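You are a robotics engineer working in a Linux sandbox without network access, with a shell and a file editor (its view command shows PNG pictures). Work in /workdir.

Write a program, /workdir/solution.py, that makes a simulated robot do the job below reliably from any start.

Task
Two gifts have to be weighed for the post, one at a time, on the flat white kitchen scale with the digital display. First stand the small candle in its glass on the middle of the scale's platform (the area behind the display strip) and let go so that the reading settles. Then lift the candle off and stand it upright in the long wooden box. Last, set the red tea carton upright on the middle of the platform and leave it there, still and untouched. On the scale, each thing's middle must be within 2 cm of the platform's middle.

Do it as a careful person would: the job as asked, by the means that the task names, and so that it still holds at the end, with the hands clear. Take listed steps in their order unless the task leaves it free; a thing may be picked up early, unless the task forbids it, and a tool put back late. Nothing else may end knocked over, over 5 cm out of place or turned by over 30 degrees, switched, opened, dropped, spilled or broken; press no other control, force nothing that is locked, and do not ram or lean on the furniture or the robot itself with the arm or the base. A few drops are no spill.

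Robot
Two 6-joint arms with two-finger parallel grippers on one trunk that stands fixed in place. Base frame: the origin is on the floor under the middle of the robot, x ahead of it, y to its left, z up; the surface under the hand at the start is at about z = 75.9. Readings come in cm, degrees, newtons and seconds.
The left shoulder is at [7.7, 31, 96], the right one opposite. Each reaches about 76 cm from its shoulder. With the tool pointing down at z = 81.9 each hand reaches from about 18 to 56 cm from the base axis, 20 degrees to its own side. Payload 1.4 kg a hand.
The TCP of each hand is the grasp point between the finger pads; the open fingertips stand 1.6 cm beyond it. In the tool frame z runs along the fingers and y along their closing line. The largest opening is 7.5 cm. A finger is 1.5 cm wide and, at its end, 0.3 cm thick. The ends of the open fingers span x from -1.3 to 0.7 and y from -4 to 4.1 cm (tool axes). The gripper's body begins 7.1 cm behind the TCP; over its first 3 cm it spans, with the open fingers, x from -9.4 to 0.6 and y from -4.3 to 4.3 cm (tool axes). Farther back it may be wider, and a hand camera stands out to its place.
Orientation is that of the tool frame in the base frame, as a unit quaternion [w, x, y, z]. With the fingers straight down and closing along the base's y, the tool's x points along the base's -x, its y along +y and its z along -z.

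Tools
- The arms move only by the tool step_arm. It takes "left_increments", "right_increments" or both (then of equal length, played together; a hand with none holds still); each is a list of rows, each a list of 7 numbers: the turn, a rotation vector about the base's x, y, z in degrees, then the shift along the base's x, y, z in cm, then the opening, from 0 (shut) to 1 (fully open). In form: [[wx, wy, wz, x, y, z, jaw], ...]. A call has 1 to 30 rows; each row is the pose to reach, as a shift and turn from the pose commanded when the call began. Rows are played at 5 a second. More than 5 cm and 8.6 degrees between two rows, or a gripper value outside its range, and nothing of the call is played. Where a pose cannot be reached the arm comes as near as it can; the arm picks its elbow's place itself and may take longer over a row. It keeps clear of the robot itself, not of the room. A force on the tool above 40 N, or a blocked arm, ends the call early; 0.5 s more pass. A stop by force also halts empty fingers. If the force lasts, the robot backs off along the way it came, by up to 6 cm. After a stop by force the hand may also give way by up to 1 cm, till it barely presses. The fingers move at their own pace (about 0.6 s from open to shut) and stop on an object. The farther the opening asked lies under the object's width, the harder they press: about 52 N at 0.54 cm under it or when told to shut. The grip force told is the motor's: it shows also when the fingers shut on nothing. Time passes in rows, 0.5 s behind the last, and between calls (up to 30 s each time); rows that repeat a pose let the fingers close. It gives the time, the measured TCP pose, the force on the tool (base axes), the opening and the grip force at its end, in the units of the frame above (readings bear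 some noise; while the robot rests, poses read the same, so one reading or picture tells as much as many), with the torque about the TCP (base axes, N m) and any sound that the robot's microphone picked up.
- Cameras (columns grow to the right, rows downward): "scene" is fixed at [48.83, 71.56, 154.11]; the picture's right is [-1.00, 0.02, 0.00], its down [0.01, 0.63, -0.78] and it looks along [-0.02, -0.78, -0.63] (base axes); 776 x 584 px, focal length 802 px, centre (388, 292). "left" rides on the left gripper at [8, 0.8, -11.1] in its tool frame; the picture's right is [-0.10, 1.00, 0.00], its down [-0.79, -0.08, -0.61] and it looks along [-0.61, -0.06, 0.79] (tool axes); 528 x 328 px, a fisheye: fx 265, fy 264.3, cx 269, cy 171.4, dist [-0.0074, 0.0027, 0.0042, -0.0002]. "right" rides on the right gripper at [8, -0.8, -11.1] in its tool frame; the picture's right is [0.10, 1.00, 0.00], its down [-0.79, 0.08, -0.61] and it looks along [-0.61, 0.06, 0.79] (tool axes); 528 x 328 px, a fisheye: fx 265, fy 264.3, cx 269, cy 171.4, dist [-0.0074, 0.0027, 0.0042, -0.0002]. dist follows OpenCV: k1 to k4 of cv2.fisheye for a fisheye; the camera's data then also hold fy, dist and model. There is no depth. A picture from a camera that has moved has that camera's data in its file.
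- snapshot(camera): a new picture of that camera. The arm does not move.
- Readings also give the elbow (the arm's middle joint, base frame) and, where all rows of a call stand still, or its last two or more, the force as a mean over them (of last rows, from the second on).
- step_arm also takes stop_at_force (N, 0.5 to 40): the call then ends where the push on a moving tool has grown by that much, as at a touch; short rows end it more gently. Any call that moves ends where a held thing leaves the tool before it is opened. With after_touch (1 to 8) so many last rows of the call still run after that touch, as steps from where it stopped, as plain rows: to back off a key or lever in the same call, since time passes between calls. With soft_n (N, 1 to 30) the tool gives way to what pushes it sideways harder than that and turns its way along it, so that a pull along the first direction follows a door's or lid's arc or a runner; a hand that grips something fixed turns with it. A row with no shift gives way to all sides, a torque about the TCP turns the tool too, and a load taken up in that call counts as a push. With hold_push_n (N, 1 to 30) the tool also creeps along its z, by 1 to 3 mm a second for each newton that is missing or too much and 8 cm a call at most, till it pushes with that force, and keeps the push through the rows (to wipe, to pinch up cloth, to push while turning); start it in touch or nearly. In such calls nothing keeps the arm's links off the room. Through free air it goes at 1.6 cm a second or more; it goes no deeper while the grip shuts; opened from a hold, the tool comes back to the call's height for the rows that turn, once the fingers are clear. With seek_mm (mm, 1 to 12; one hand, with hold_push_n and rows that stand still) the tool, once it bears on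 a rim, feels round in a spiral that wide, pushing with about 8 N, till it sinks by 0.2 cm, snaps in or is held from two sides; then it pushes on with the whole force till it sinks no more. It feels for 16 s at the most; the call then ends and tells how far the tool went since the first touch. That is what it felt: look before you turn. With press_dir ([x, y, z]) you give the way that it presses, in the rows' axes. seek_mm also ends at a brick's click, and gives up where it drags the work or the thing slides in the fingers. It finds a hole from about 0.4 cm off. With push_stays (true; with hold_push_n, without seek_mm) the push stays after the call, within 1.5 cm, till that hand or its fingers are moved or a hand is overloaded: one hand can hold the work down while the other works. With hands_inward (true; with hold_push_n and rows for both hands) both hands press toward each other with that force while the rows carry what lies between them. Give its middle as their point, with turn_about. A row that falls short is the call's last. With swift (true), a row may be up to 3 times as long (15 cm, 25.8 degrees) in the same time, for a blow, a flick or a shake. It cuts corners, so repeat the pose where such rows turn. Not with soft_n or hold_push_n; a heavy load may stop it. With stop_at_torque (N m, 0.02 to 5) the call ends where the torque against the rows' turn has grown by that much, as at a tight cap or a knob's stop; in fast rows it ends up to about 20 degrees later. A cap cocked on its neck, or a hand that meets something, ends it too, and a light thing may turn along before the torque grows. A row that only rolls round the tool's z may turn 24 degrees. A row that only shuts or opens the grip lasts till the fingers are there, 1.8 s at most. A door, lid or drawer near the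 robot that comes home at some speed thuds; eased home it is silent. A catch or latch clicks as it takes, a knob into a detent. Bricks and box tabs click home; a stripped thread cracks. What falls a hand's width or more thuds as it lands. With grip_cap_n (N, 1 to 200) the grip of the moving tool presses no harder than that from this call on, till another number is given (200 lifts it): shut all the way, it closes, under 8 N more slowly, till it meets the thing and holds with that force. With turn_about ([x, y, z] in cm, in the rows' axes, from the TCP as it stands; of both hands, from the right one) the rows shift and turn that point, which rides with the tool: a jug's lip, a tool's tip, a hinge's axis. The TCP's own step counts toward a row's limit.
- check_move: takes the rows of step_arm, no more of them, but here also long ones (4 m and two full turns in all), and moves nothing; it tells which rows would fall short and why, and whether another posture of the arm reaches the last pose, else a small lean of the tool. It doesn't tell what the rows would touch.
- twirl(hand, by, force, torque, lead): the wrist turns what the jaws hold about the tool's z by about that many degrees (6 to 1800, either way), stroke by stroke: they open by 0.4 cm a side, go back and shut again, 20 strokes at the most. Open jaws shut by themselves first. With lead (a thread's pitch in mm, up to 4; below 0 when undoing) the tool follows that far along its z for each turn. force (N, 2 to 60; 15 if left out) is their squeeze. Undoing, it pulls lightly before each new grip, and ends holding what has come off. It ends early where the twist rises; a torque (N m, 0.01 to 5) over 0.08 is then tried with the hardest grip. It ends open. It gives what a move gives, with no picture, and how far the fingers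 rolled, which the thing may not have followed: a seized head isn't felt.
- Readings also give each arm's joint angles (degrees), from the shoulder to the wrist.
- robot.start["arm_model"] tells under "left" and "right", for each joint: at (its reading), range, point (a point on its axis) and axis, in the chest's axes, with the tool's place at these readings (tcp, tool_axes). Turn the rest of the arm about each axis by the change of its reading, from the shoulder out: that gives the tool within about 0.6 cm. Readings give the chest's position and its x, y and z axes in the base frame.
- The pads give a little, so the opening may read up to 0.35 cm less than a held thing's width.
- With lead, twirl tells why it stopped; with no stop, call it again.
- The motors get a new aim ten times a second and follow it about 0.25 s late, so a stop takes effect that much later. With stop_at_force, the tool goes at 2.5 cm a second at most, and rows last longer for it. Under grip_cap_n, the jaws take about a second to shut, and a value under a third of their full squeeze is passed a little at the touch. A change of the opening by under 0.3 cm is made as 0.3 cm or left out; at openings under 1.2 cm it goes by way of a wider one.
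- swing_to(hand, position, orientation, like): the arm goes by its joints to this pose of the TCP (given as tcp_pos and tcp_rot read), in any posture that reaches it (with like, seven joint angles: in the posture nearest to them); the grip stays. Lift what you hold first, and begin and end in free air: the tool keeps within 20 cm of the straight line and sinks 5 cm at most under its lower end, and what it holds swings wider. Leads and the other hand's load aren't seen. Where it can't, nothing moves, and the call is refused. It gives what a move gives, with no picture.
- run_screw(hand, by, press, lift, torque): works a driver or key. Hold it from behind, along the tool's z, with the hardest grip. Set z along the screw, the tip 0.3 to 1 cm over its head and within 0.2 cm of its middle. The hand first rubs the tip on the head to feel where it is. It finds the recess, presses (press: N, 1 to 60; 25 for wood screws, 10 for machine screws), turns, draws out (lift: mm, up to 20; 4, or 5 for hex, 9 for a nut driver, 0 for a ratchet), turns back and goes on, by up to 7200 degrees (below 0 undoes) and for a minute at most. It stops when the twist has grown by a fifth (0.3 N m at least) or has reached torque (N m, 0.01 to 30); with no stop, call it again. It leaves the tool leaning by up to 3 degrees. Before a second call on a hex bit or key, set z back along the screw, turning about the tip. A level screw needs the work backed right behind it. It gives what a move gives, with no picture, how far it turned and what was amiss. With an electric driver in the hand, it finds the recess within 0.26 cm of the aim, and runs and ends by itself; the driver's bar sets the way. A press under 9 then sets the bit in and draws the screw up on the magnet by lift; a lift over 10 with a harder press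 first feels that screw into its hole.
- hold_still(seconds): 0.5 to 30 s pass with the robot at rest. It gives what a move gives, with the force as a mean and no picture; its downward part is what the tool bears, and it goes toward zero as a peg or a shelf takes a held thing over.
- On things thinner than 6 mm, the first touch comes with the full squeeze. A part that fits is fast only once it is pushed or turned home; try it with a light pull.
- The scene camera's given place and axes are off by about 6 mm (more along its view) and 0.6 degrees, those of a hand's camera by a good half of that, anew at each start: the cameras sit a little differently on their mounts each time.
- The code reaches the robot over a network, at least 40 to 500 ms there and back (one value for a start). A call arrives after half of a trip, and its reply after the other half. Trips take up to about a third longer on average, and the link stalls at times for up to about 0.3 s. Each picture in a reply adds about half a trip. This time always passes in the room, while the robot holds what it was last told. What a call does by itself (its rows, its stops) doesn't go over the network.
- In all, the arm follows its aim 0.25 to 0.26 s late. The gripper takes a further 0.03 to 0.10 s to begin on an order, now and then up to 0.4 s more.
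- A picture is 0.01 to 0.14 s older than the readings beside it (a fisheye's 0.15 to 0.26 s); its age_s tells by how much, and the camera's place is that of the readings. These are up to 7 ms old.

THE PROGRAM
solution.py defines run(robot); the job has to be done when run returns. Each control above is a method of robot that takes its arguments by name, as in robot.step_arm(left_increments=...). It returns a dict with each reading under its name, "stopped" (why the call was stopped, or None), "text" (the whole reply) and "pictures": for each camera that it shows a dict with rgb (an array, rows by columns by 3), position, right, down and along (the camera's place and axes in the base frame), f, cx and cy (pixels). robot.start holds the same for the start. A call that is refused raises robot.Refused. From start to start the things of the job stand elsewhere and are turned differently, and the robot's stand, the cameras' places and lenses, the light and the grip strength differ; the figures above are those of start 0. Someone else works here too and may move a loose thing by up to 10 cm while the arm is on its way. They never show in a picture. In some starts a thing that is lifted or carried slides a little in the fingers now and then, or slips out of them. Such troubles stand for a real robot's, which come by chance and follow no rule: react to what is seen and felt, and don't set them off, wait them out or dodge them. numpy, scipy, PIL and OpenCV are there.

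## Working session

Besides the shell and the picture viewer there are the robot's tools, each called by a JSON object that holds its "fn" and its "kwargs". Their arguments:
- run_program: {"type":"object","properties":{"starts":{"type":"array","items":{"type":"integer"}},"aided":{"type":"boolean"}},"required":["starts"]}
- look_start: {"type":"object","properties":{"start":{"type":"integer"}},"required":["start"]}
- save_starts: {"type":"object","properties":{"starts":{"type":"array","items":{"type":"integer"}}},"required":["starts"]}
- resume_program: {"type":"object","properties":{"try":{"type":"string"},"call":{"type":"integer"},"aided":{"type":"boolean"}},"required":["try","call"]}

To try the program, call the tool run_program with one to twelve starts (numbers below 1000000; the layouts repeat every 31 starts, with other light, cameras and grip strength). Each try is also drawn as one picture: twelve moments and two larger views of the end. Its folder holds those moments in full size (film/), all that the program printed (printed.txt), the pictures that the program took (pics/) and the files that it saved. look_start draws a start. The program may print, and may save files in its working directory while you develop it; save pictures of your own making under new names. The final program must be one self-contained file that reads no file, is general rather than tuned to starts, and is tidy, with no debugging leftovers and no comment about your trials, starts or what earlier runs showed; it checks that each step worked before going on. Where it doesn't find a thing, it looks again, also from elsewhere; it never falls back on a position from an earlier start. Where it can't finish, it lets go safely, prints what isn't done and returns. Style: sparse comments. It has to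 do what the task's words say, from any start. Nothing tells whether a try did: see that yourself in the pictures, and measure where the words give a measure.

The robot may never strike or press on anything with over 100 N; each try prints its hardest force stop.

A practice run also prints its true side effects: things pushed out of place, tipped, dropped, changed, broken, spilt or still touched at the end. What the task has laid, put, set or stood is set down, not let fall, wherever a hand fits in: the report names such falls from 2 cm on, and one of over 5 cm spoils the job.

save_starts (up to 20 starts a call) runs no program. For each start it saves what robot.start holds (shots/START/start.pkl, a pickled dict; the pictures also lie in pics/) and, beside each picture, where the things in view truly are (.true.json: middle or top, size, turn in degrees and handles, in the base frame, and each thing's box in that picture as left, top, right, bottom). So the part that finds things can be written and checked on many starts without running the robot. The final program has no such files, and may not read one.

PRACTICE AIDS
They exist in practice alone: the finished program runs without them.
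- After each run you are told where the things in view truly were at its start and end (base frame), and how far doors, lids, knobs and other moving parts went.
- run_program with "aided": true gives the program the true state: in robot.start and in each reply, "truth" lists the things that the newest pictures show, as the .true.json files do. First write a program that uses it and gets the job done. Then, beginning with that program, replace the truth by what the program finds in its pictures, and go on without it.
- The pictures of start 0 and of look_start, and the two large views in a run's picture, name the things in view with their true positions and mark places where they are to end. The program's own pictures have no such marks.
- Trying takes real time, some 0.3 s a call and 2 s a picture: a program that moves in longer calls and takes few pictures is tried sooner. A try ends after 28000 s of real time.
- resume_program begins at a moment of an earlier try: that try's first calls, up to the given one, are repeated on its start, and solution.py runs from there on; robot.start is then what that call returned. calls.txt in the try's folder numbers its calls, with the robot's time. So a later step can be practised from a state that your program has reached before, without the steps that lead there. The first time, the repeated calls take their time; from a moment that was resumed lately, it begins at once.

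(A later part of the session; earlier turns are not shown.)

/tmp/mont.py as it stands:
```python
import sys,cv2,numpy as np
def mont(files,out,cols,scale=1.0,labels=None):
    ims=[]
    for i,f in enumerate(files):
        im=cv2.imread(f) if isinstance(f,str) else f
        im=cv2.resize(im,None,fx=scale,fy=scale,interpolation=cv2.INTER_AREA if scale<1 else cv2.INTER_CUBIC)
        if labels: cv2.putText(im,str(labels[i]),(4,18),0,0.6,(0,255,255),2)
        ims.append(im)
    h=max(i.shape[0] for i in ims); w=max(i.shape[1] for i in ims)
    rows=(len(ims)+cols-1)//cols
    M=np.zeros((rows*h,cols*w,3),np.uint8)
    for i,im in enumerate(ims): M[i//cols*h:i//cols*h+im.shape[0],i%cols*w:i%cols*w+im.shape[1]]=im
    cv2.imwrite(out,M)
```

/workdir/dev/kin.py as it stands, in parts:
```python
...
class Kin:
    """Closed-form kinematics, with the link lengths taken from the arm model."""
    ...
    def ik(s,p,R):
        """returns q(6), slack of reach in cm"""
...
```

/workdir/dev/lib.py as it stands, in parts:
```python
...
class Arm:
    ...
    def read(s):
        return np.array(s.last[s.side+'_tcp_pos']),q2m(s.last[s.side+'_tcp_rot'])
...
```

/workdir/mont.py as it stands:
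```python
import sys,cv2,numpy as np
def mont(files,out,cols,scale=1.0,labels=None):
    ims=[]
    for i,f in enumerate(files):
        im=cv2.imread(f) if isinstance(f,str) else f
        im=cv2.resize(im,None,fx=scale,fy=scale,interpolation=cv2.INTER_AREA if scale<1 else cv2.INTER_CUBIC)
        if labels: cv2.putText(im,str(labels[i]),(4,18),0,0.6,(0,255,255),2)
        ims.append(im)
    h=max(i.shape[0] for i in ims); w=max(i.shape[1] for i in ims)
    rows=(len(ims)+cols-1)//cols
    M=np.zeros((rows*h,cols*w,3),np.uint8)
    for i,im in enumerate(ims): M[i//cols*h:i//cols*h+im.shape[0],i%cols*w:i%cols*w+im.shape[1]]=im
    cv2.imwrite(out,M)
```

{"fn": "run_program", "kwargs": {"starts": [0,1,4], "aided": true}}

```text
start 0: the program ran to its end; ended at 85 s after 78 calls; force stops 0; side effects: none; picture: runs/004_start0/film.png
truly, at the start (base frame, cm): jar candle middle [73.3, 7.6, 80.1], turned -135.0 degrees; kitchen scale pan top [54.3, -6.5, 77.8], turned -45.0 degrees; peg box top [26.2, 8.8, 76.7], turned 95.0 degrees; tea box middle [66.5, -22.6, 79.9], turned -135.0 degrees; kitchen scale tare button middle [50.8, -17.7, 77.9], slid to -0.0 (shut 0.0, open 0.2); peg box middle [26.2, 8.8, 80.5], turned 95.0 degrees; kitchen scale middle [53.0, -7.8, 76.9], turned -45.0 degrees
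truly, at the end (base frame, cm): jar candle middle [73.3, 7.6, 80.1], turned -135.0 degrees; kitchen scale pan top [54.3, -6.5, 77.8], turned -45.0 degrees; peg box top [26.2, 8.8, 76.7], turned 95.0 degrees; tea box middle [66.5, -22.6, 79.9], turned -135.0 degrees
truly, parts that move: kitchen scale tare button slides from 0 (shut) to 2 (open) mm: -0 at the start, -0 to -0 on the way, -0 at the end; table lamp switch turns from 0 (shut) to 50 (open) degrees: 50 at the start, 50 to 50 on the way, 50 at the end
.6 cmd [54.3 -6.5 98. ] err [-0.07 -0.04  0.4 ] [ 0.1 -0.1 -0.2] F [2.2, -0.4, 1.8] w 7.49 0.0 None []
step2 left t 44.4 cmd [54.3 -6.5 97.8] err [ 0.   -0.06  0.56] [ 0.  -0.2 -0.2] F [2.8, -0.7, 1.7] w 7.49 0.0 None []
step2 left t 45.2 cmd [54.3 -6.5 97.6] err [-0.03 -0.03  0.53] [ 0.  -0.2 -0.2] F [1.7, -1.5, 1.7] w 7.49 0.1 None []
step2 left t 45.9 cmd [54.3 -6.5 98. ] err [-0.04 -0.04  0.17] [ 0.  -0.2 -0.2] F [1.2, -1.5, 0.4] w 7.49 0.1 None []
park left t 52.0 cmd [ 22.  50. 102.] err [ 0.21  0.17 -0.07] [ 0.5 -0.1 -0.3] F [2.0, 0.7, 1.5] w 7.49 0.1 None []
view right t 54.9 cmd [ 34.52 -16.13 100.  ] err [-0.02  0.11 -0.02] [0.6 0.  0.2] F [1.0, 0.8, 0.8] w 7.49 0.0 None []
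UNREACHABLE view [ 41.71166134 -12.62647777  99.        ] [26. 43. 42. 94. 90.  0.] 1.5982423896583526
view right t 56.2 cmd [ 38.11 -14.38 104.  ] err [-0.1  -0.02 -0.61] [-0.3  1.4  0.2] F [-0.5, -0.6, -1.6] w 7.49 0.1 None []
view right t 57.8 cmd [ 43.51 -11.75 100.  ] err [-0.03 -0.25  0.22] [ 0.1 -0.5 -0.4] F [-4.9, -3.4, -2.7] w 7.49 0.1 None []
view right t 60.1 cmd [ 43.51 -11.75 100.  ] err [-0.08  0.13  0.29] [ 0.6 -0.1  0.5] F [0.6, 0.2, 0.1] w 7.49 0.1 None []
view right t 61.7 cmd [ 43.51 -11.75  98.  ] err [ 0.06 -0.19 -0.38] [-0.3  0.6 -0.6] F [4.5, 1.8, 1.7] w 7.49 0.1 None []
view right t 63.2 cmd [ 41.71 -12.63  98.  ] err [ 0.1  -0.08 -0.19] [-0.1  0.6 -0.5] F [4.7, 1.6, 1.0] w 7.49 0.0 None []
view right t 64.5 cmd [ 47.11 -10.    97.  ] err [-0.31 -0.28 -0.05] [-0.2  0.5 -0.3] F [-3.4, -2.4, -1.5] w 7.49 0.0 None []
view right t 66.1 cmd [ 47.11 -10.    97.  ] err [-0.13 -0.02  0.13] [ 0.1 -0.2 -0.1] F [-3.3, 0.5, -1.6] w 7.49 0.1 None []
view right t 68.4 cmd [ 47.11 -10.    97.  ] err [-0.05 -0.08  0.2 ] [0.4 0.  0.4] F [-3.5, -3.0, -0.7] w 7.49 0.1 None []
view right t 70.2 cmd [ 39.91 -13.5   97.  ] err [ 0.16  0.05 -0.09] [-0.1  0.5  0. ] F [3.0, 2.7, 1.2] w 7.49 0.0 None []
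view right t 73.3 cmd [ 43.51 -11.75  98.  ] err [-0.12 -0.09  0.25] [-0.1 -0.4  0.4] F [1.6, 1.4, 1.4] w 7.49 0.1 None []
view right t 77.6 cmd [ 43.51 -11.75  98.  ] err [-0.03 -0.04  0.11] [ 0.2  0.1 -0.4] F [-0.5, -1.1, -0.8] w 7.49 0.1 None []
UNREACHABLE view [ 41.71166134 -12.62647777  99.        ] [26. 43. 42. 94. 90.  0.] 1.5982423896583526
far right t 80.6 cmd [54.3 -6.5 98. ] err [-0.02  0.2  -0.59] [-0.5  0.8  0.5] F [5.2, 2.3, 0.7] w 7.49 0.1 None []
park right t 85.3 cmd [ 22. -50. 102.] err [ 0.27 -0.1  -0.08] [ 0.1  0.  -0.2] F [0.9, -1.4, 0.3] w 7.49 0.0 None []

start 1: the program ran to its end; ended at 95 s after 72 calls; force stops 0; side effects: none; picture: runs/004_start1/film.png
truly, at the start (base frame, cm): jar candle middle [71.2, -16.8, 80.1], turned 135.0 degrees; kitchen scale pan top [57.1, 2.3, 77.8], turned -135.0 degrees; peg box top [67.6, 29.0, 76.7], turned -37.0 degrees; tea box middle [41.0, -9.9, 79.9], turned 135.0 degrees; kitchen scale tare button middle [45.9, 5.7, 77.9], slid to -0.0 (shut 0.0, open 0.2); kitchen scale middle [55.9, 3.5, 76.9], turned -135.0 degrees; peg box middle [67.6, 29.0, 80.5], turned -37.0 degrees; table pepper shaker middle [60.0, -21.8, 81.0], turned 135.0 degrees; table salt shaker middle [63.3, -26.5, 81.0], turned 135.0 degrees
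truly, at the end (base frame, cm): jar candle middle [71.2, -16.8, 80.1], turned 135.0 degrees; kitchen scale pan top [57.1, 2.3, 77.8], turned -135.0 degrees; peg box top [67.6, 29.0, 76.7], turned -37.0 degrees; tea box middle [41.0, -9.9, 79.9], turned 135.0 degrees
truly, parts that move: kitchen scale tare button slides from 0 (shut) to 2 (open) mm: -0 at the start, -0 to -0 on the way, -0 at the end; table lamp switch turns from 0 (shut) to 50 (open) degrees: 50 at the start, 50 to 50 on the way, 50 at the end
1.4 cmd [57.1  2.3 98.2] err [-0.09 -0.06 -0.08] [ 0.2  0.1 -0.2] F [-1.3, 1.4, 0.7] w 7.49 0.0 None []
step2 left t 62.4 cmd [57.1  2.3 98. ] err [-0.05 -0.05  0.03] [ 0.1  0.1 -0.2] F [3.5, -1.3, 2.6] w 7.49 0.0 None []
step2 left t 63.3 cmd [57.1  2.3 97.8] err [-0.05 -0.03  0.14] [ 0.1 -0.1 -0. ] F [2.5, -0.8, 1.7] w 7.49 0.0 None []
step2 left t 64.3 cmd [57.1  2.3 97.6] err [-0.03 -0.06  0.28] [-0.  -0.1 -0.1] F [2.8, -0.9, 1.8] w 7.49 0.2 None []
step2 left t 65.2 cmd [57.1  2.3 98. ] err [-0.04  0.01 -0.12] [-0.  -0.1 -0.1] F [-1.5, 1.3, -1.0] w 7.49 0.1 None []
park left t 70.6 cmd [ 22.  50. 102.] err [ 0.14  0.13 -0.12] [0.2 0.  0.1] F [1.9, 0.5, 0.8] w 7.49 0.0 None []
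UNREACHABLE view [ 38.50296441  -9.45373418 100.        ] [32. 40. 47. 94. 90.  0.] 2.0955443789839947
UNREACHABLE view [45.2655228  -5.17964902 99.        ] [ 32.  61.  14. 105.  90.   0.] -4.1922516452120675
UNREACHABLE view [ 41.88424361  -7.3166916  104.        ] [32. 37. 40. 88. 90.  0.] 1.365235312719662
UNREACHABLE view [ 46.9561624   -4.11112773 100.        ] [ 33.  59.  14.  99.  86. -24.] -2.949133651356192
UNREACHABLE view [ 46.9561624   -4.11112773 100.        ] [32. 59. 14. 99. 94. 24.] -2.9508584091012153
view right t 75.4 cmd [46.96 -4.11 98.  ] err [-0.32 -0.16  0.2 ] [0.2 0.  0.1] F [-7.3, -4.8, -3.7] w 7.49 0.0 None []
view right t 77.3 cmd [45.27 -5.18 98.  ] err [ 0.06 -0.03 -0.27] [-0.3  0.5 -0.1] F [4.2, 3.1, 1.5] w 7.49 0.1 None []
view right t 79.0 cmd [50.34 -1.97 97.  ] err [ 0.01 -0.14  0.27] [ 0.3 -0.3 -0.1] F [-5.7, -2.9, -2.0] w 7.49 0.0 None []
view right t 81.0 cmd [50.34 -1.97 97.  ] err [-0.05  0.03  0.37] [ 0.2 -0.2 -0.3] F [-1.9, -0.8, -0.8] w 7.49 0.0 None []
view right t 83.7 cmd [50.34 -1.97 97.  ] err [ 0.08 -0.15  0.19] [ 0.2 -0.2  0.1] F [-2.4, -3.7, -1.1] w 7.49 0.0 None []
view right t 86.0 cmd [43.57 -6.25 97.  ] err [ 0.23  0.13 -0.3 ] [-0.2  0.6 -0.3] F [3.5, 2.6, 0.3] w 7.49 0.1 None []
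UNREACHABLE view [46.9561624  -4.11112773 98.        ] [28. 60. 14. 97. 89. 55.] -0.009922625411725505
UNREACHABLE view [46.9561624  -4.11112773 98.        ] [ 37.  60.  14.  97.  91. -55.] -0.006212352906338481
UNREACHABLE view [45.2655228  -5.17964902 99.        ] [ 32.  61.  14. 105.  90.   0.] -4.1922516452120675
far right t 88.3 cmd [57.1  2.3 98. ] err [-0.13 -0.07  0.57] [ 0.6 -0.6 -0.1] F [-5.9, -3.2, -1.3] w 7.49 0.1 None []
park right t 94.5 cmd [ 22. -50. 102.] err [ 0.28 -0.08  0.07] [-0.2 -0.1  0.1] F [1.3, -1.4, 1.6] w 7.49 0.1 None []

start 4: the program ran to its end; ended at 85 s after 72 calls; force stops 0; side effects: none; picture: runs/004_start4/film.png
truly, at the start (base frame, cm): jar candle middle [76.9, 11.1, 80.1], turned -135.0 degrees; kitchen scale pan top [57.8, -3.0, 77.8], turned -45.0 degrees; peg box top [31.2, 11.6, 76.7], turned -29.0 degrees; tea box middle [70.0, -19.1, 79.9], turned -135.0 degrees; peg box middle [31.2, 11.6, 80.5], turned -29.0 degrees; kitchen scale tare button middle [54.4, -14.2, 77.9], slid to -0.0 (shut 0.0, open 0.2); kitchen scale middle [56.6, -4.2, 76.9], turned -45.0 degrees; wad of napkins middle [76.2, 22.7, 83.6], turned -95.0 degrees; wad of napkins middle [77.9, 22.2, 84.0], turned -95.0 degrees; napkin holder middle [77.1, 22.6, 81.8], turned -95.0 degrees
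truly, at the end (base frame, cm): jar candle middle [76.9, 11.1, 80.1], turned -135.0 degrees; kitchen scale pan top [57.8, -3.0, 77.8], turned -45.0 degrees; tea box middle [70.0, -19.1, 79.9], turned -135.0 degrees; peg box middle [31.2, 11.6, 80.5], turned -29.0 degrees
truly, parts that move: kitchen scale tare button slides from 0 (shut) to 2 (open) mm: -0 at the start, -0 to -0 on the way, -0 at the end; table lamp switch turns from 0 (shut) to 50 (open) degrees: 50 at the start, 50 to 50 on the way, 50 at the end
1 -0.3] F [1.6, -0.3, 1.9] w 7.49 0.1 None []
step2 left t 45.7 cmd [57.8 -3.  98. ] err [-0.05 -0.09  0.34] [-0.2  0.1 -0.2] F [1.4, -1.4, 1.7] w 7.49 0.0 None []
step2 left t 46.5 cmd [57.8 -3.  97.8] err [ 0.02 -0.05  0.49] [-0.3 -0.  -0.1] F [1.6, -0.8, 1.3] w 7.49 0.0 None []
step2 left t 47.3 cmd [57.8 -3.  97.6] err [ 0.03 -0.02  0.46] [-0.3 -0.  -0.1] F [1.5, -0.2, 2.1] w 7.49 0.1 None []
step2 left t 48.1 cmd [57.8 -3.  98. ] err [ 0.01 -0.02  0.08] [-0.3 -0.  -0.1] F [-1.5, 1.4, -0.6] w 7.49 0.0 None []
park left t 53.8 cmd [ 22.  50. 102.] err [ 0.08  0.11 -0.11] [ 0.2  0.1 -0.1] F [0.6, -0.8, -0.8] w 7.49 0.1 None []
UNREACHABLE view [ 38.29030126 -13.16718521 100.        ] [28. 33. 58. 90. 90.  0.] 3.7343201804795285
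UNREACHABLE view [45.38473717 -9.47002695 99.        ] [ 28.  60.  14. 106.  90.   0.] -2.4451466596663423
view right t 57.6 cmd [ 41.84 -11.32 104.  ] err [0.06 0.03 0.29] [ 0.4 -0.5 -0.1] F [-4.3, -1.8, -3.3] w 7.49 0.1 None []
UNREACHABLE view [ 47.15834614  -8.54573739 100.        ] [ 28.  57.  14. 100.  86. -24.] -1.2462962364746062
UNREACHABLE view [ 47.15834614  -8.54573739 100.        ] [ 27.  57.  14. 100.  94.  24.] -1.25120879123169
view right t 59.2 cmd [47.16 -8.55 98.  ] err [0.05 0.02 0.37] [ 0.1  0.  -0. ] F [2.3, 0.8, 2.5] w 7.49 0.0 None []
view right t 60.7 cmd [45.38 -9.47 98.  ] err [ 0.09 -0.08 -0.28] [-0.5  0.8 -0.2] F [2.2, 0.3, 0.0] w 7.49 0.1 None []
view right t 62.1 cmd [50.71 -6.7  97.  ] err [ 0.04 -0.05  0.43] [ 0.1 -0.4 -0.1] F [-5.5, -2.6, -1.5] w 7.49 0.2 None []
view right t 63.9 cmd [50.71 -6.7  97.  ] err [-0.04  0.1   0.29] [ 0.1 -0.8 -0.1] F [-10.1, -2.8, -3.7] w 7.49 0.2 None []
view right t 66.2 cmd [50.71 -6.7  97.  ] err [ 0.03 -0.17  0.33] [ 0.2 -0.1  0.5] F [1.6, -0.9, 0.8] w 7.49 0.0 None []
view right t 68.2 cmd [ 43.61 -10.39  97.  ] err [-0.04  0.25 -0.32] [-0.4  0.7 -0.3] F [3.2, 2.9, 1.0] w 7.49 0.0 None []
view right t 71.5 cmd [47.16 -8.55 98.  ] err [-0.06  0.17  0.44] [ 0.2 -0.8  0.6] F [-1.4, -0.7, 0.3] w 7.49 0.2 None []
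view right t 75.9 cmd [47.16 -8.55 98.  ] err [ 0.07 -0.07 -0.27] [ 0.1  0.5 -0.2] F [0.2, 0.4, -0.3] w 7.49 0.1 None []
UNREACHABLE view [45.38473717 -9.47002695 99.        ] [ 28.  60.  14. 106.  90.   0.] -2.4451466596663423
far right t 79.0 cmd [57.8 -3.  98. ] err [-0.09  0.33 -0.69] [-0.8  0.9  0.5] F [5.4, 3.4, 1.1] w 7.49 0.1 None []
park right t 84.5 cmd [ 22. -50. 102.] err [ 0.14 -0.23  0.02] [-0.4 -0.   0.4] F [1.3, -0.1, 0.4] w 7.49 0.2 None []
```

```bash
cd /workdir/runs; ls; cut -c1-150 $(ls -d *start0 | tail -1)/printed.txt | head -58
```

```text
003_start0
004_start0
004_start1
004_start4
park left t 2.2 cmd [ 22.  50. 102.] err [ 0.21 -0.01  0.  ] [-0.2  0.5 -0.6] F [1.8, 1.6, 2.5] w 7.49 0.0 None []
park right t 5.3 cmd [ 22. -50. 102.] err [ 0.12  0.   -0.15] [ 0.4  0.4 -0.3] F [1.0, 0.0, 0.0] w 7.49 0.1 None []
UNREACHABLE view [ 36.74882235   6.76484689 100.        ] [37. 40. 46. 94. 90. -0.] 2.018182109343485
UNREACHABLE view [43.13106877  1.94126621 99.        ] [ 37.  61.  14. 105.  90.  -0.] -4.273806063557629
UNREACHABLE view [ 39.93994556   4.35305655 104.        ] [37. 37. 39. 88. 90. -0.] 1.2930776958031913
UNREACHABLE view [ 44.72663037   0.73537103 100.        ] [36. 59. 14. 98. 94. 24.] -3.028365243451333
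UNREACHABLE view [ 44.72663037   0.73537103 100.        ] [ 38.  59.  14.  98.  86. -24.] -3.033024325770377
view left t 10.2 cmd [44.73  0.74 98.  ] err [-0.38 -0.12  0.27] [-0.2  0.2 -0. ] F [-4.4, 3.1, -1.2] w 7.49 0.1 None []
view left t 11.7 cmd [43.13  1.94 98.  ] err [-0.03 -0.31 -0.43] [0.3 0.7 0. ] F [3.9, -3.3, 1.3] w 7.49 0.0 None []
view left t 12.9 cmd [47.92 -1.68 97.  ] err [-0.3   0.03  0.41] [-0.5 -0.4  0.1] F [-5.6, 4.0, -2.5] w 7.49 0.1 None []
view left t 14.6 cmd [47.92 -1.68 97.  ] err [-0.04  0.13  0.34] [-0.4 -0.4 -0.3] F [0.9, 0.1, 0.4] w 7.49 0.0 None []
view left t 16.8 cmd [47.92 -1.68 97.  ] err [-0.07 -0.06  0.32] [-0.1 -0.4  0.3] F [-8.5, 3.4, -1.8] w 7.49 0.0 None []
view left t 18.7 cmd [41.54  3.15 97.  ] err [ 0.21 -0.01 -0.52] [ 0.4  0.2 -0.1] F [5.3, -1.7, 0.5] w 7.49 0.1 None []
UNREACHABLE view [44.72663037  0.73537103 98.        ] [ 42.  60.  14.  97.  91. -56.] -0.0982880645900579
UNREACHABLE view [44.72663037  0.73537103 98.        ] [33. 60. 14. 97. 89. 56.] -0.08826702804328335
UNREACHABLE view [43.13106877  1.94126621 99.        ] [ 37.  61.  14. 105.  90.  -0.] -4.273806063557629
far left t 20.6 cmd [54.3 -6.5 98. ] err [0.07 0.29 0.37] [-0.4 -0.9 -0.3] F [-9.2, 8.1, -2.6] w 7.49 0.0 None []
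step0 left t 21.5 cmd [54.5 -6.5 98. ] err [0.   0.24 0.34] [-0.4 -0.8 -0.3] F [-3.2, 3.6, -2.1] w 7.49 0.2 None []
step0 left t 22.2 cmd [54.7 -6.5 98. ] err [-0.06  0.15  0.41] [-0.4 -0.9 -0.2] F [-5.7, 4.1, -1.5] w 7.49 0.1 None []
step0 left t 23.0 cmd [54.9 -6.5 98. ] err [-0.09  0.08  0.37] [-0.4 -0.9 -0.2] F [-5.8, 3.9, -1.7] w 7.49 0.0 None []
step0 left t 23.8 cmd [55.1 -6.5 98. ] err [-0.09  0.04  0.39] [-0.3 -0.8 -0.2] F [-9.1, 6.6, -2.5] w 7.49 0.1 None []
step0 left t 24.5 cmd [54.9 -6.5 98. ] err [ 0.04 -0.05  0.46] [-0.5 -0.8 -0.2] F [3.5, -2.6, 1.8] w 7.49 0.1 None []
step0 left t 25.3 cmd [54.7 -6.5 98. ] err [ 0.1  -0.02  0.08] [-0.  -0.3 -0.2] F [-1.6, 1.9, -0.8] w 7.49 0.1 None []
step0 left t 26.1 cmd [54.5 -6.5 98. ] err [ 0.11  0.07 -0.35] [ 0.2  0.1 -0.2] F [4.4, -2.8, 0.5] w 7.49 0.0 None []
step0 left t 26.8 cmd [54.3 -6.5 98. ] err [ 0.11  0.09 -0.68] [ 0.6  0.4 -0.2] F [6.2, -4.3, 1.7] w 7.49 0.1 None []
step0 left t 27.6 cmd [54.1 -6.5 98. ] err [ 0.2   0.11 -0.87] [ 0.6  0.5 -0.2] F [6.3, -3.0, 0.5] w 7.49 0.0 None []
step0 left t 28.4 cmd [53.9 -6.5 98. ] err [ 0.14  0.07 -0.89] [ 0.6  0.5 -0.2] F [6.4, -3.6, 0.9] w 7.49 0.1 None []
step0 left t 29.1 cmd [54.3 -6.5 98. ] err [-0.13  0.27 -0.88] [ 0.6  0.6 -0. ] F [-4.3, 3.2, -3.3] w 7.49 0.1 None []
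step1 left t 29.9 cmd [54.3 -6.3 98. ] err [-0.08  0.07 -0.77] [ 0.7  0.7 -0.2] F [-6.4, 4.5, -2.7] w 7.49 0.1 None []
step1 left t 30.6 cmd [54.3 -6.1 98. ] err [-0.08 -0.11 -0.7 ] [0.7 0.6 0. ] F [2.3, -1.6, 0.9] w 7.49 0.1 None []
step1 left t 31.4 cmd [54.3 -5.9 98. ] err [-0.04 -0.24 -0.68] [ 0.6  0.6 -0. ] F [6.0, -4.4, 1.0] w 7.49 0.1 None []
step1 left t 32.2 cmd [54.3 -5.7 98. ] err [-0.08 -0.19 -0.87] [0.7 0.8 0.1] F [5.8, -4.0, 0.6] w 7.49 0.0 None []
step1 left t 32.9 cmd [54.3 -5.9 98. ] err [-0.14 -0.1  -0.87] [0.8 0.8 0. ] F [0.1, -0.6, -1.3] w 7.49 0.2 None []
step1 left t 33.7 cmd [54.3 -6.1 98. ] err [-0.05  0.11 -0.68] [0.7 0.6 0.1] F [2.6, -2.1, -0.4] w 7.49 0.0 None []
step1 left t 34.5 cmd [54.3 -6.3 98. ] err [-0.06  0.12 -0.49] [0.4 0.4 0. ] F [-2.5, 1.7, -3.0] w 7.49 0.0 None []
step1 left t 35.2 cmd [54.3 -6.5 98. ] err [ 0.11  0.16 -0.01] [ 0.1 -0.2 -0.1] F [-5.9, 4.9, -3.1] w 7.49 0.1 None []
step1 left t 36.0 cmd [54.3 -6.7 98. ] err [0.03 0.24 0.01] [-0.  -0.2 -0.1] F [-7.5, 5.9, -3.6] w 7.49 0.0 None []
step1 left t 36.8 cmd [54.3 -6.9 98. ] err [0.04 0.3  0.32] [-0.2 -0.4 -0.3] F [-3.7, 3.9, -0.3] w 7.49 0.1 None []
step1 left t 37.5 cmd [54.3 -6.5 98. ] err [ 0.09 -0.03  0.36] [-0.2 -0.4 -0.2] F [2.8, -2.2, 2.0] w 7.49 0.0 None []
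step2 left t 38.3 cmd [54.3 -6.5 98.2] err [ 0.06 -0.01  0.11] [-0.1 -0.3 -0.1] F [-1.2, 1.5, -0.5] w 7.49 0.1 None []
step2 left t 39.0 cmd [54.3 -6.5 98.4] err [ 0.    0.05 -0.11] [ 0.1 -0.1 -0.2] F [-3.5, 3.2, -1.6] w 7.49 0.1 None []
step2 left t 39.8 cmd [54.3 -6.5 98.6] err [-0.02  0.01 -0.23] [ 0.1 -0.1 -0.2] F [-2.4, 2.0, -1.8] w 7.49 0.1 None []
step2 left t 40.6 cmd [54.3 -6.5 98.8] err [-0.06  0.08 -0.32] [ 0.2  0.1 -0.2] F [-2.2, 3.4, -2.4] w 7.49 0.1 None []
step2 left t 41.3 cmd [54.3 -6.5 98.6] err [-0.08  0.05 -0.12] [ 0.2  0.1 -0.2] F [-1.8, 1.3, -1.3] w 7.49 0.0 None []
step2 left t 42.1 cmd [54.3 -6.5 98.4] err [-0.07  0.05  0.06] [ 0.2  0.1 -0.2] F [-2.6, 1.8, -0.8] w 7.49 0.0 None []
step2 left t 42.9 cmd [54.3 -6.5 98.2] err [-0.09  0.    0.28] [ 0.1  0.  -0.2] F [2.0, -1.0, 1.8] w 7.49 0.0 None []
step2 left t 43.6 cmd [54.3 -6.5 98. ] err [-0.07 -0.04  0.4 ] [ 0.1 -0.1 -0.2] F [2.2, -0.4, 1.8] w 7.49 0.0 None []
step2 left t 44.4 cmd [54.3 -6.5 97.8] err [ 0.   -0.06  0.56] [ 0.  -0.2 -0.2] F [2.8, -0.7, 1.7] w 7.49 0.0 None []
step2 left t 45.2 cmd [54.3 -6.5 97.6] err [-0.03 -0.03  0.53] [ 0.  -0.2 -0.2] F [1.7, -1.5, 1.7] w 7.49 0.1 None []
step2 left t 45.9 cmd [54.3 -6.5 98. ] err [-0.04 -0.04  0.17] [ 0.  -0.2 -0.2] F [1.2, -1.5, 0.4] w 7.49 0.1 None []
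park left t 52.0 cmd [ 22.  50. 102.] err [ 0.21  0.17 -0.07] [ 0.5 -0.1 -0.3] F [2.0, 0.7, 1.5] w 7.49 0.1 None []
view right t 54.9 cmd [ 34.52 -16.13 100.  ] err [-0.02  0.11 -0.02] [0.6 0.  0.2] F [1.0, 0.8, 0.8] w 7.49 0.0 None []
UNREACHABLE view [ 41.71166134 -12.62647777  99.        ] [26. 43. 42. 94. 90.  0.] 1.5982423896583526
view right t 56.2 cmd [ 38.11 -14.38 104.  ] err [-0.1  -0.02 -0.61] [-0.3  1.4  0.2] F [-0.5, -0.6, -1.6] w 7.49 0.1 None []
view right t 57.8 cmd [ 43.51 -11.75 100.  ] err [-0.03 -0.25  0.22] [ 0.1 -0.5 -0.4] F [-4.9, -3.4, -2.7] w 7.49 0.1 None []
view right t 60.1 cmd [ 43.51 -11.75 100.  ] err [-0.08  0.13  0.29] [ 0.6 -0.1  0.5] F [0.6, 0.2, 0.1] w 7.49 0.1 None []
view right t 61.7 cmd [ 43.51 -11.75  98.  ] err [ 0.06 -0.19 -0.38] [-0.3  0.6 -0.6] F [4.5, 1.8, 1.7] w 7.49 0.1 None []
view right t 63.2 cmd [ 41.71 -12.63  98.  ] err [ 0.1  -0.08 -0.19] [-0.1  0.6 -0.5] F [4.7, 1.6, 1.0] w 7.49 0.0 None []
```

```bash
cd /workdir/dev && cat > /tmp/g.py <<'E'
exec(open('/workdir/dev/base.py').read())
rows=[]
for run in ['004_start0','004_start1','004_start4']:
    L=pickle.load(open(f'/workdir/runs/{run}/log.pkl','rb')); st=L[0][1]
    K={k:Kin(st,k) for k in('left','right')}; prev={}; R_=[]
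    for tag,r in L:
        if 'cmd' in r:
            k,p,R=r['cmd']; qc,_=K[k].ik(p,R); qm=np.delete(r[k+'_joint angles'],2)
            if k in prev: R_.append(np.r_[qc-prev[k],qc-qm,k=='left'])
            prev[k]=qc
    R_=np.array(R_)
    for s in (1,0):
      print(run,'left' if s else 'right',end=' ')
      for j in range(6):
        up=R_[(R_[:,j]>2)&(R_[:,12]==s),6+j]; dn=R_[(R_[:,j]<-2)&(R_[:,12]==s),6+j]
        print('| %.2f(%.2f) %.2f(%.2f)'%(up.mean(),up.std(),dn.mean(),dn.std()),end=' ')
      print()
L=pickle.load(open(f'/workdir/runs/004_start1/log.pkl','rb'))
ims=[r['pictures'][k]['rgb'][::-1,::-1,::-1].copy() for t,r in L[1:] for k in ('left','right') if k in r.get('pictures',{})]
mont(ims[:16],'/tmp/v/a.png',4,0.9)
E
python3 /tmp/g.py
```

```text
004_start0 left | 0.06(0.21) -0.22(0.04) | 0.96(0.25) -0.74(0.34) | 0.27(0.24) -0.98(0.47) | 0.83(0.40) -0.10(0.37) | 0.28(0.01) -0.28(0.00) | 0.34(0.06) -0.29(0.00) 
004_start0 right | 0.14(0.06) -0.11(0.14) | 0.46(0.25) -0.74(0.14) | 0.47(0.23) -0.34(0.25) | 0.23(0.13) -0.41(0.16) | 0.58(0.00) -0.13(0.08) | 0.33(0.07) -0.23(0.10) 
004_start1 left | 0.29(0.11) -0.15(0.03) | 0.73(0.15) -0.48(0.27) | 0.14(0.26) -0.84(0.17) | 0.45(0.17) -0.16(0.35) | 0.45(0.05) -0.60(0.00) | 0.41(0.11) -0.45(0.12) 
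004_start1 right | 0.13(0.13) -0.15(0.16) | 0.74(0.28) -0.69(0.31) | 0.57(0.23) -0.61(0.54) | 0.29(0.23) -0.15(0.39) | 0.28(0.00) -0.19(0.09) | 0.29(0.00) -0.34(0.15) 
004_start4 left | 0.20(0.07) -0.09(0.02) | 0.67(0.11) -0.62(0.29) | 0.38(0.37) -0.63(0.15) | 0.57(0.15) -0.39(0.19) | 0.47(0.04) -0.22(0.00) | 0.32(0.11) -0.31(0.00) 
004_start4 right | 0.20(0.14) -0.32(0.19) | 0.56(0.25) -0.75(0.26) | 0.76(0.30) -0.24(0.42) | 0.34(0.30) -0.84(0.14) | 0.59(0.00) -0.58(0.21) | 0.45(0.14) -0.21(0.21) 
```

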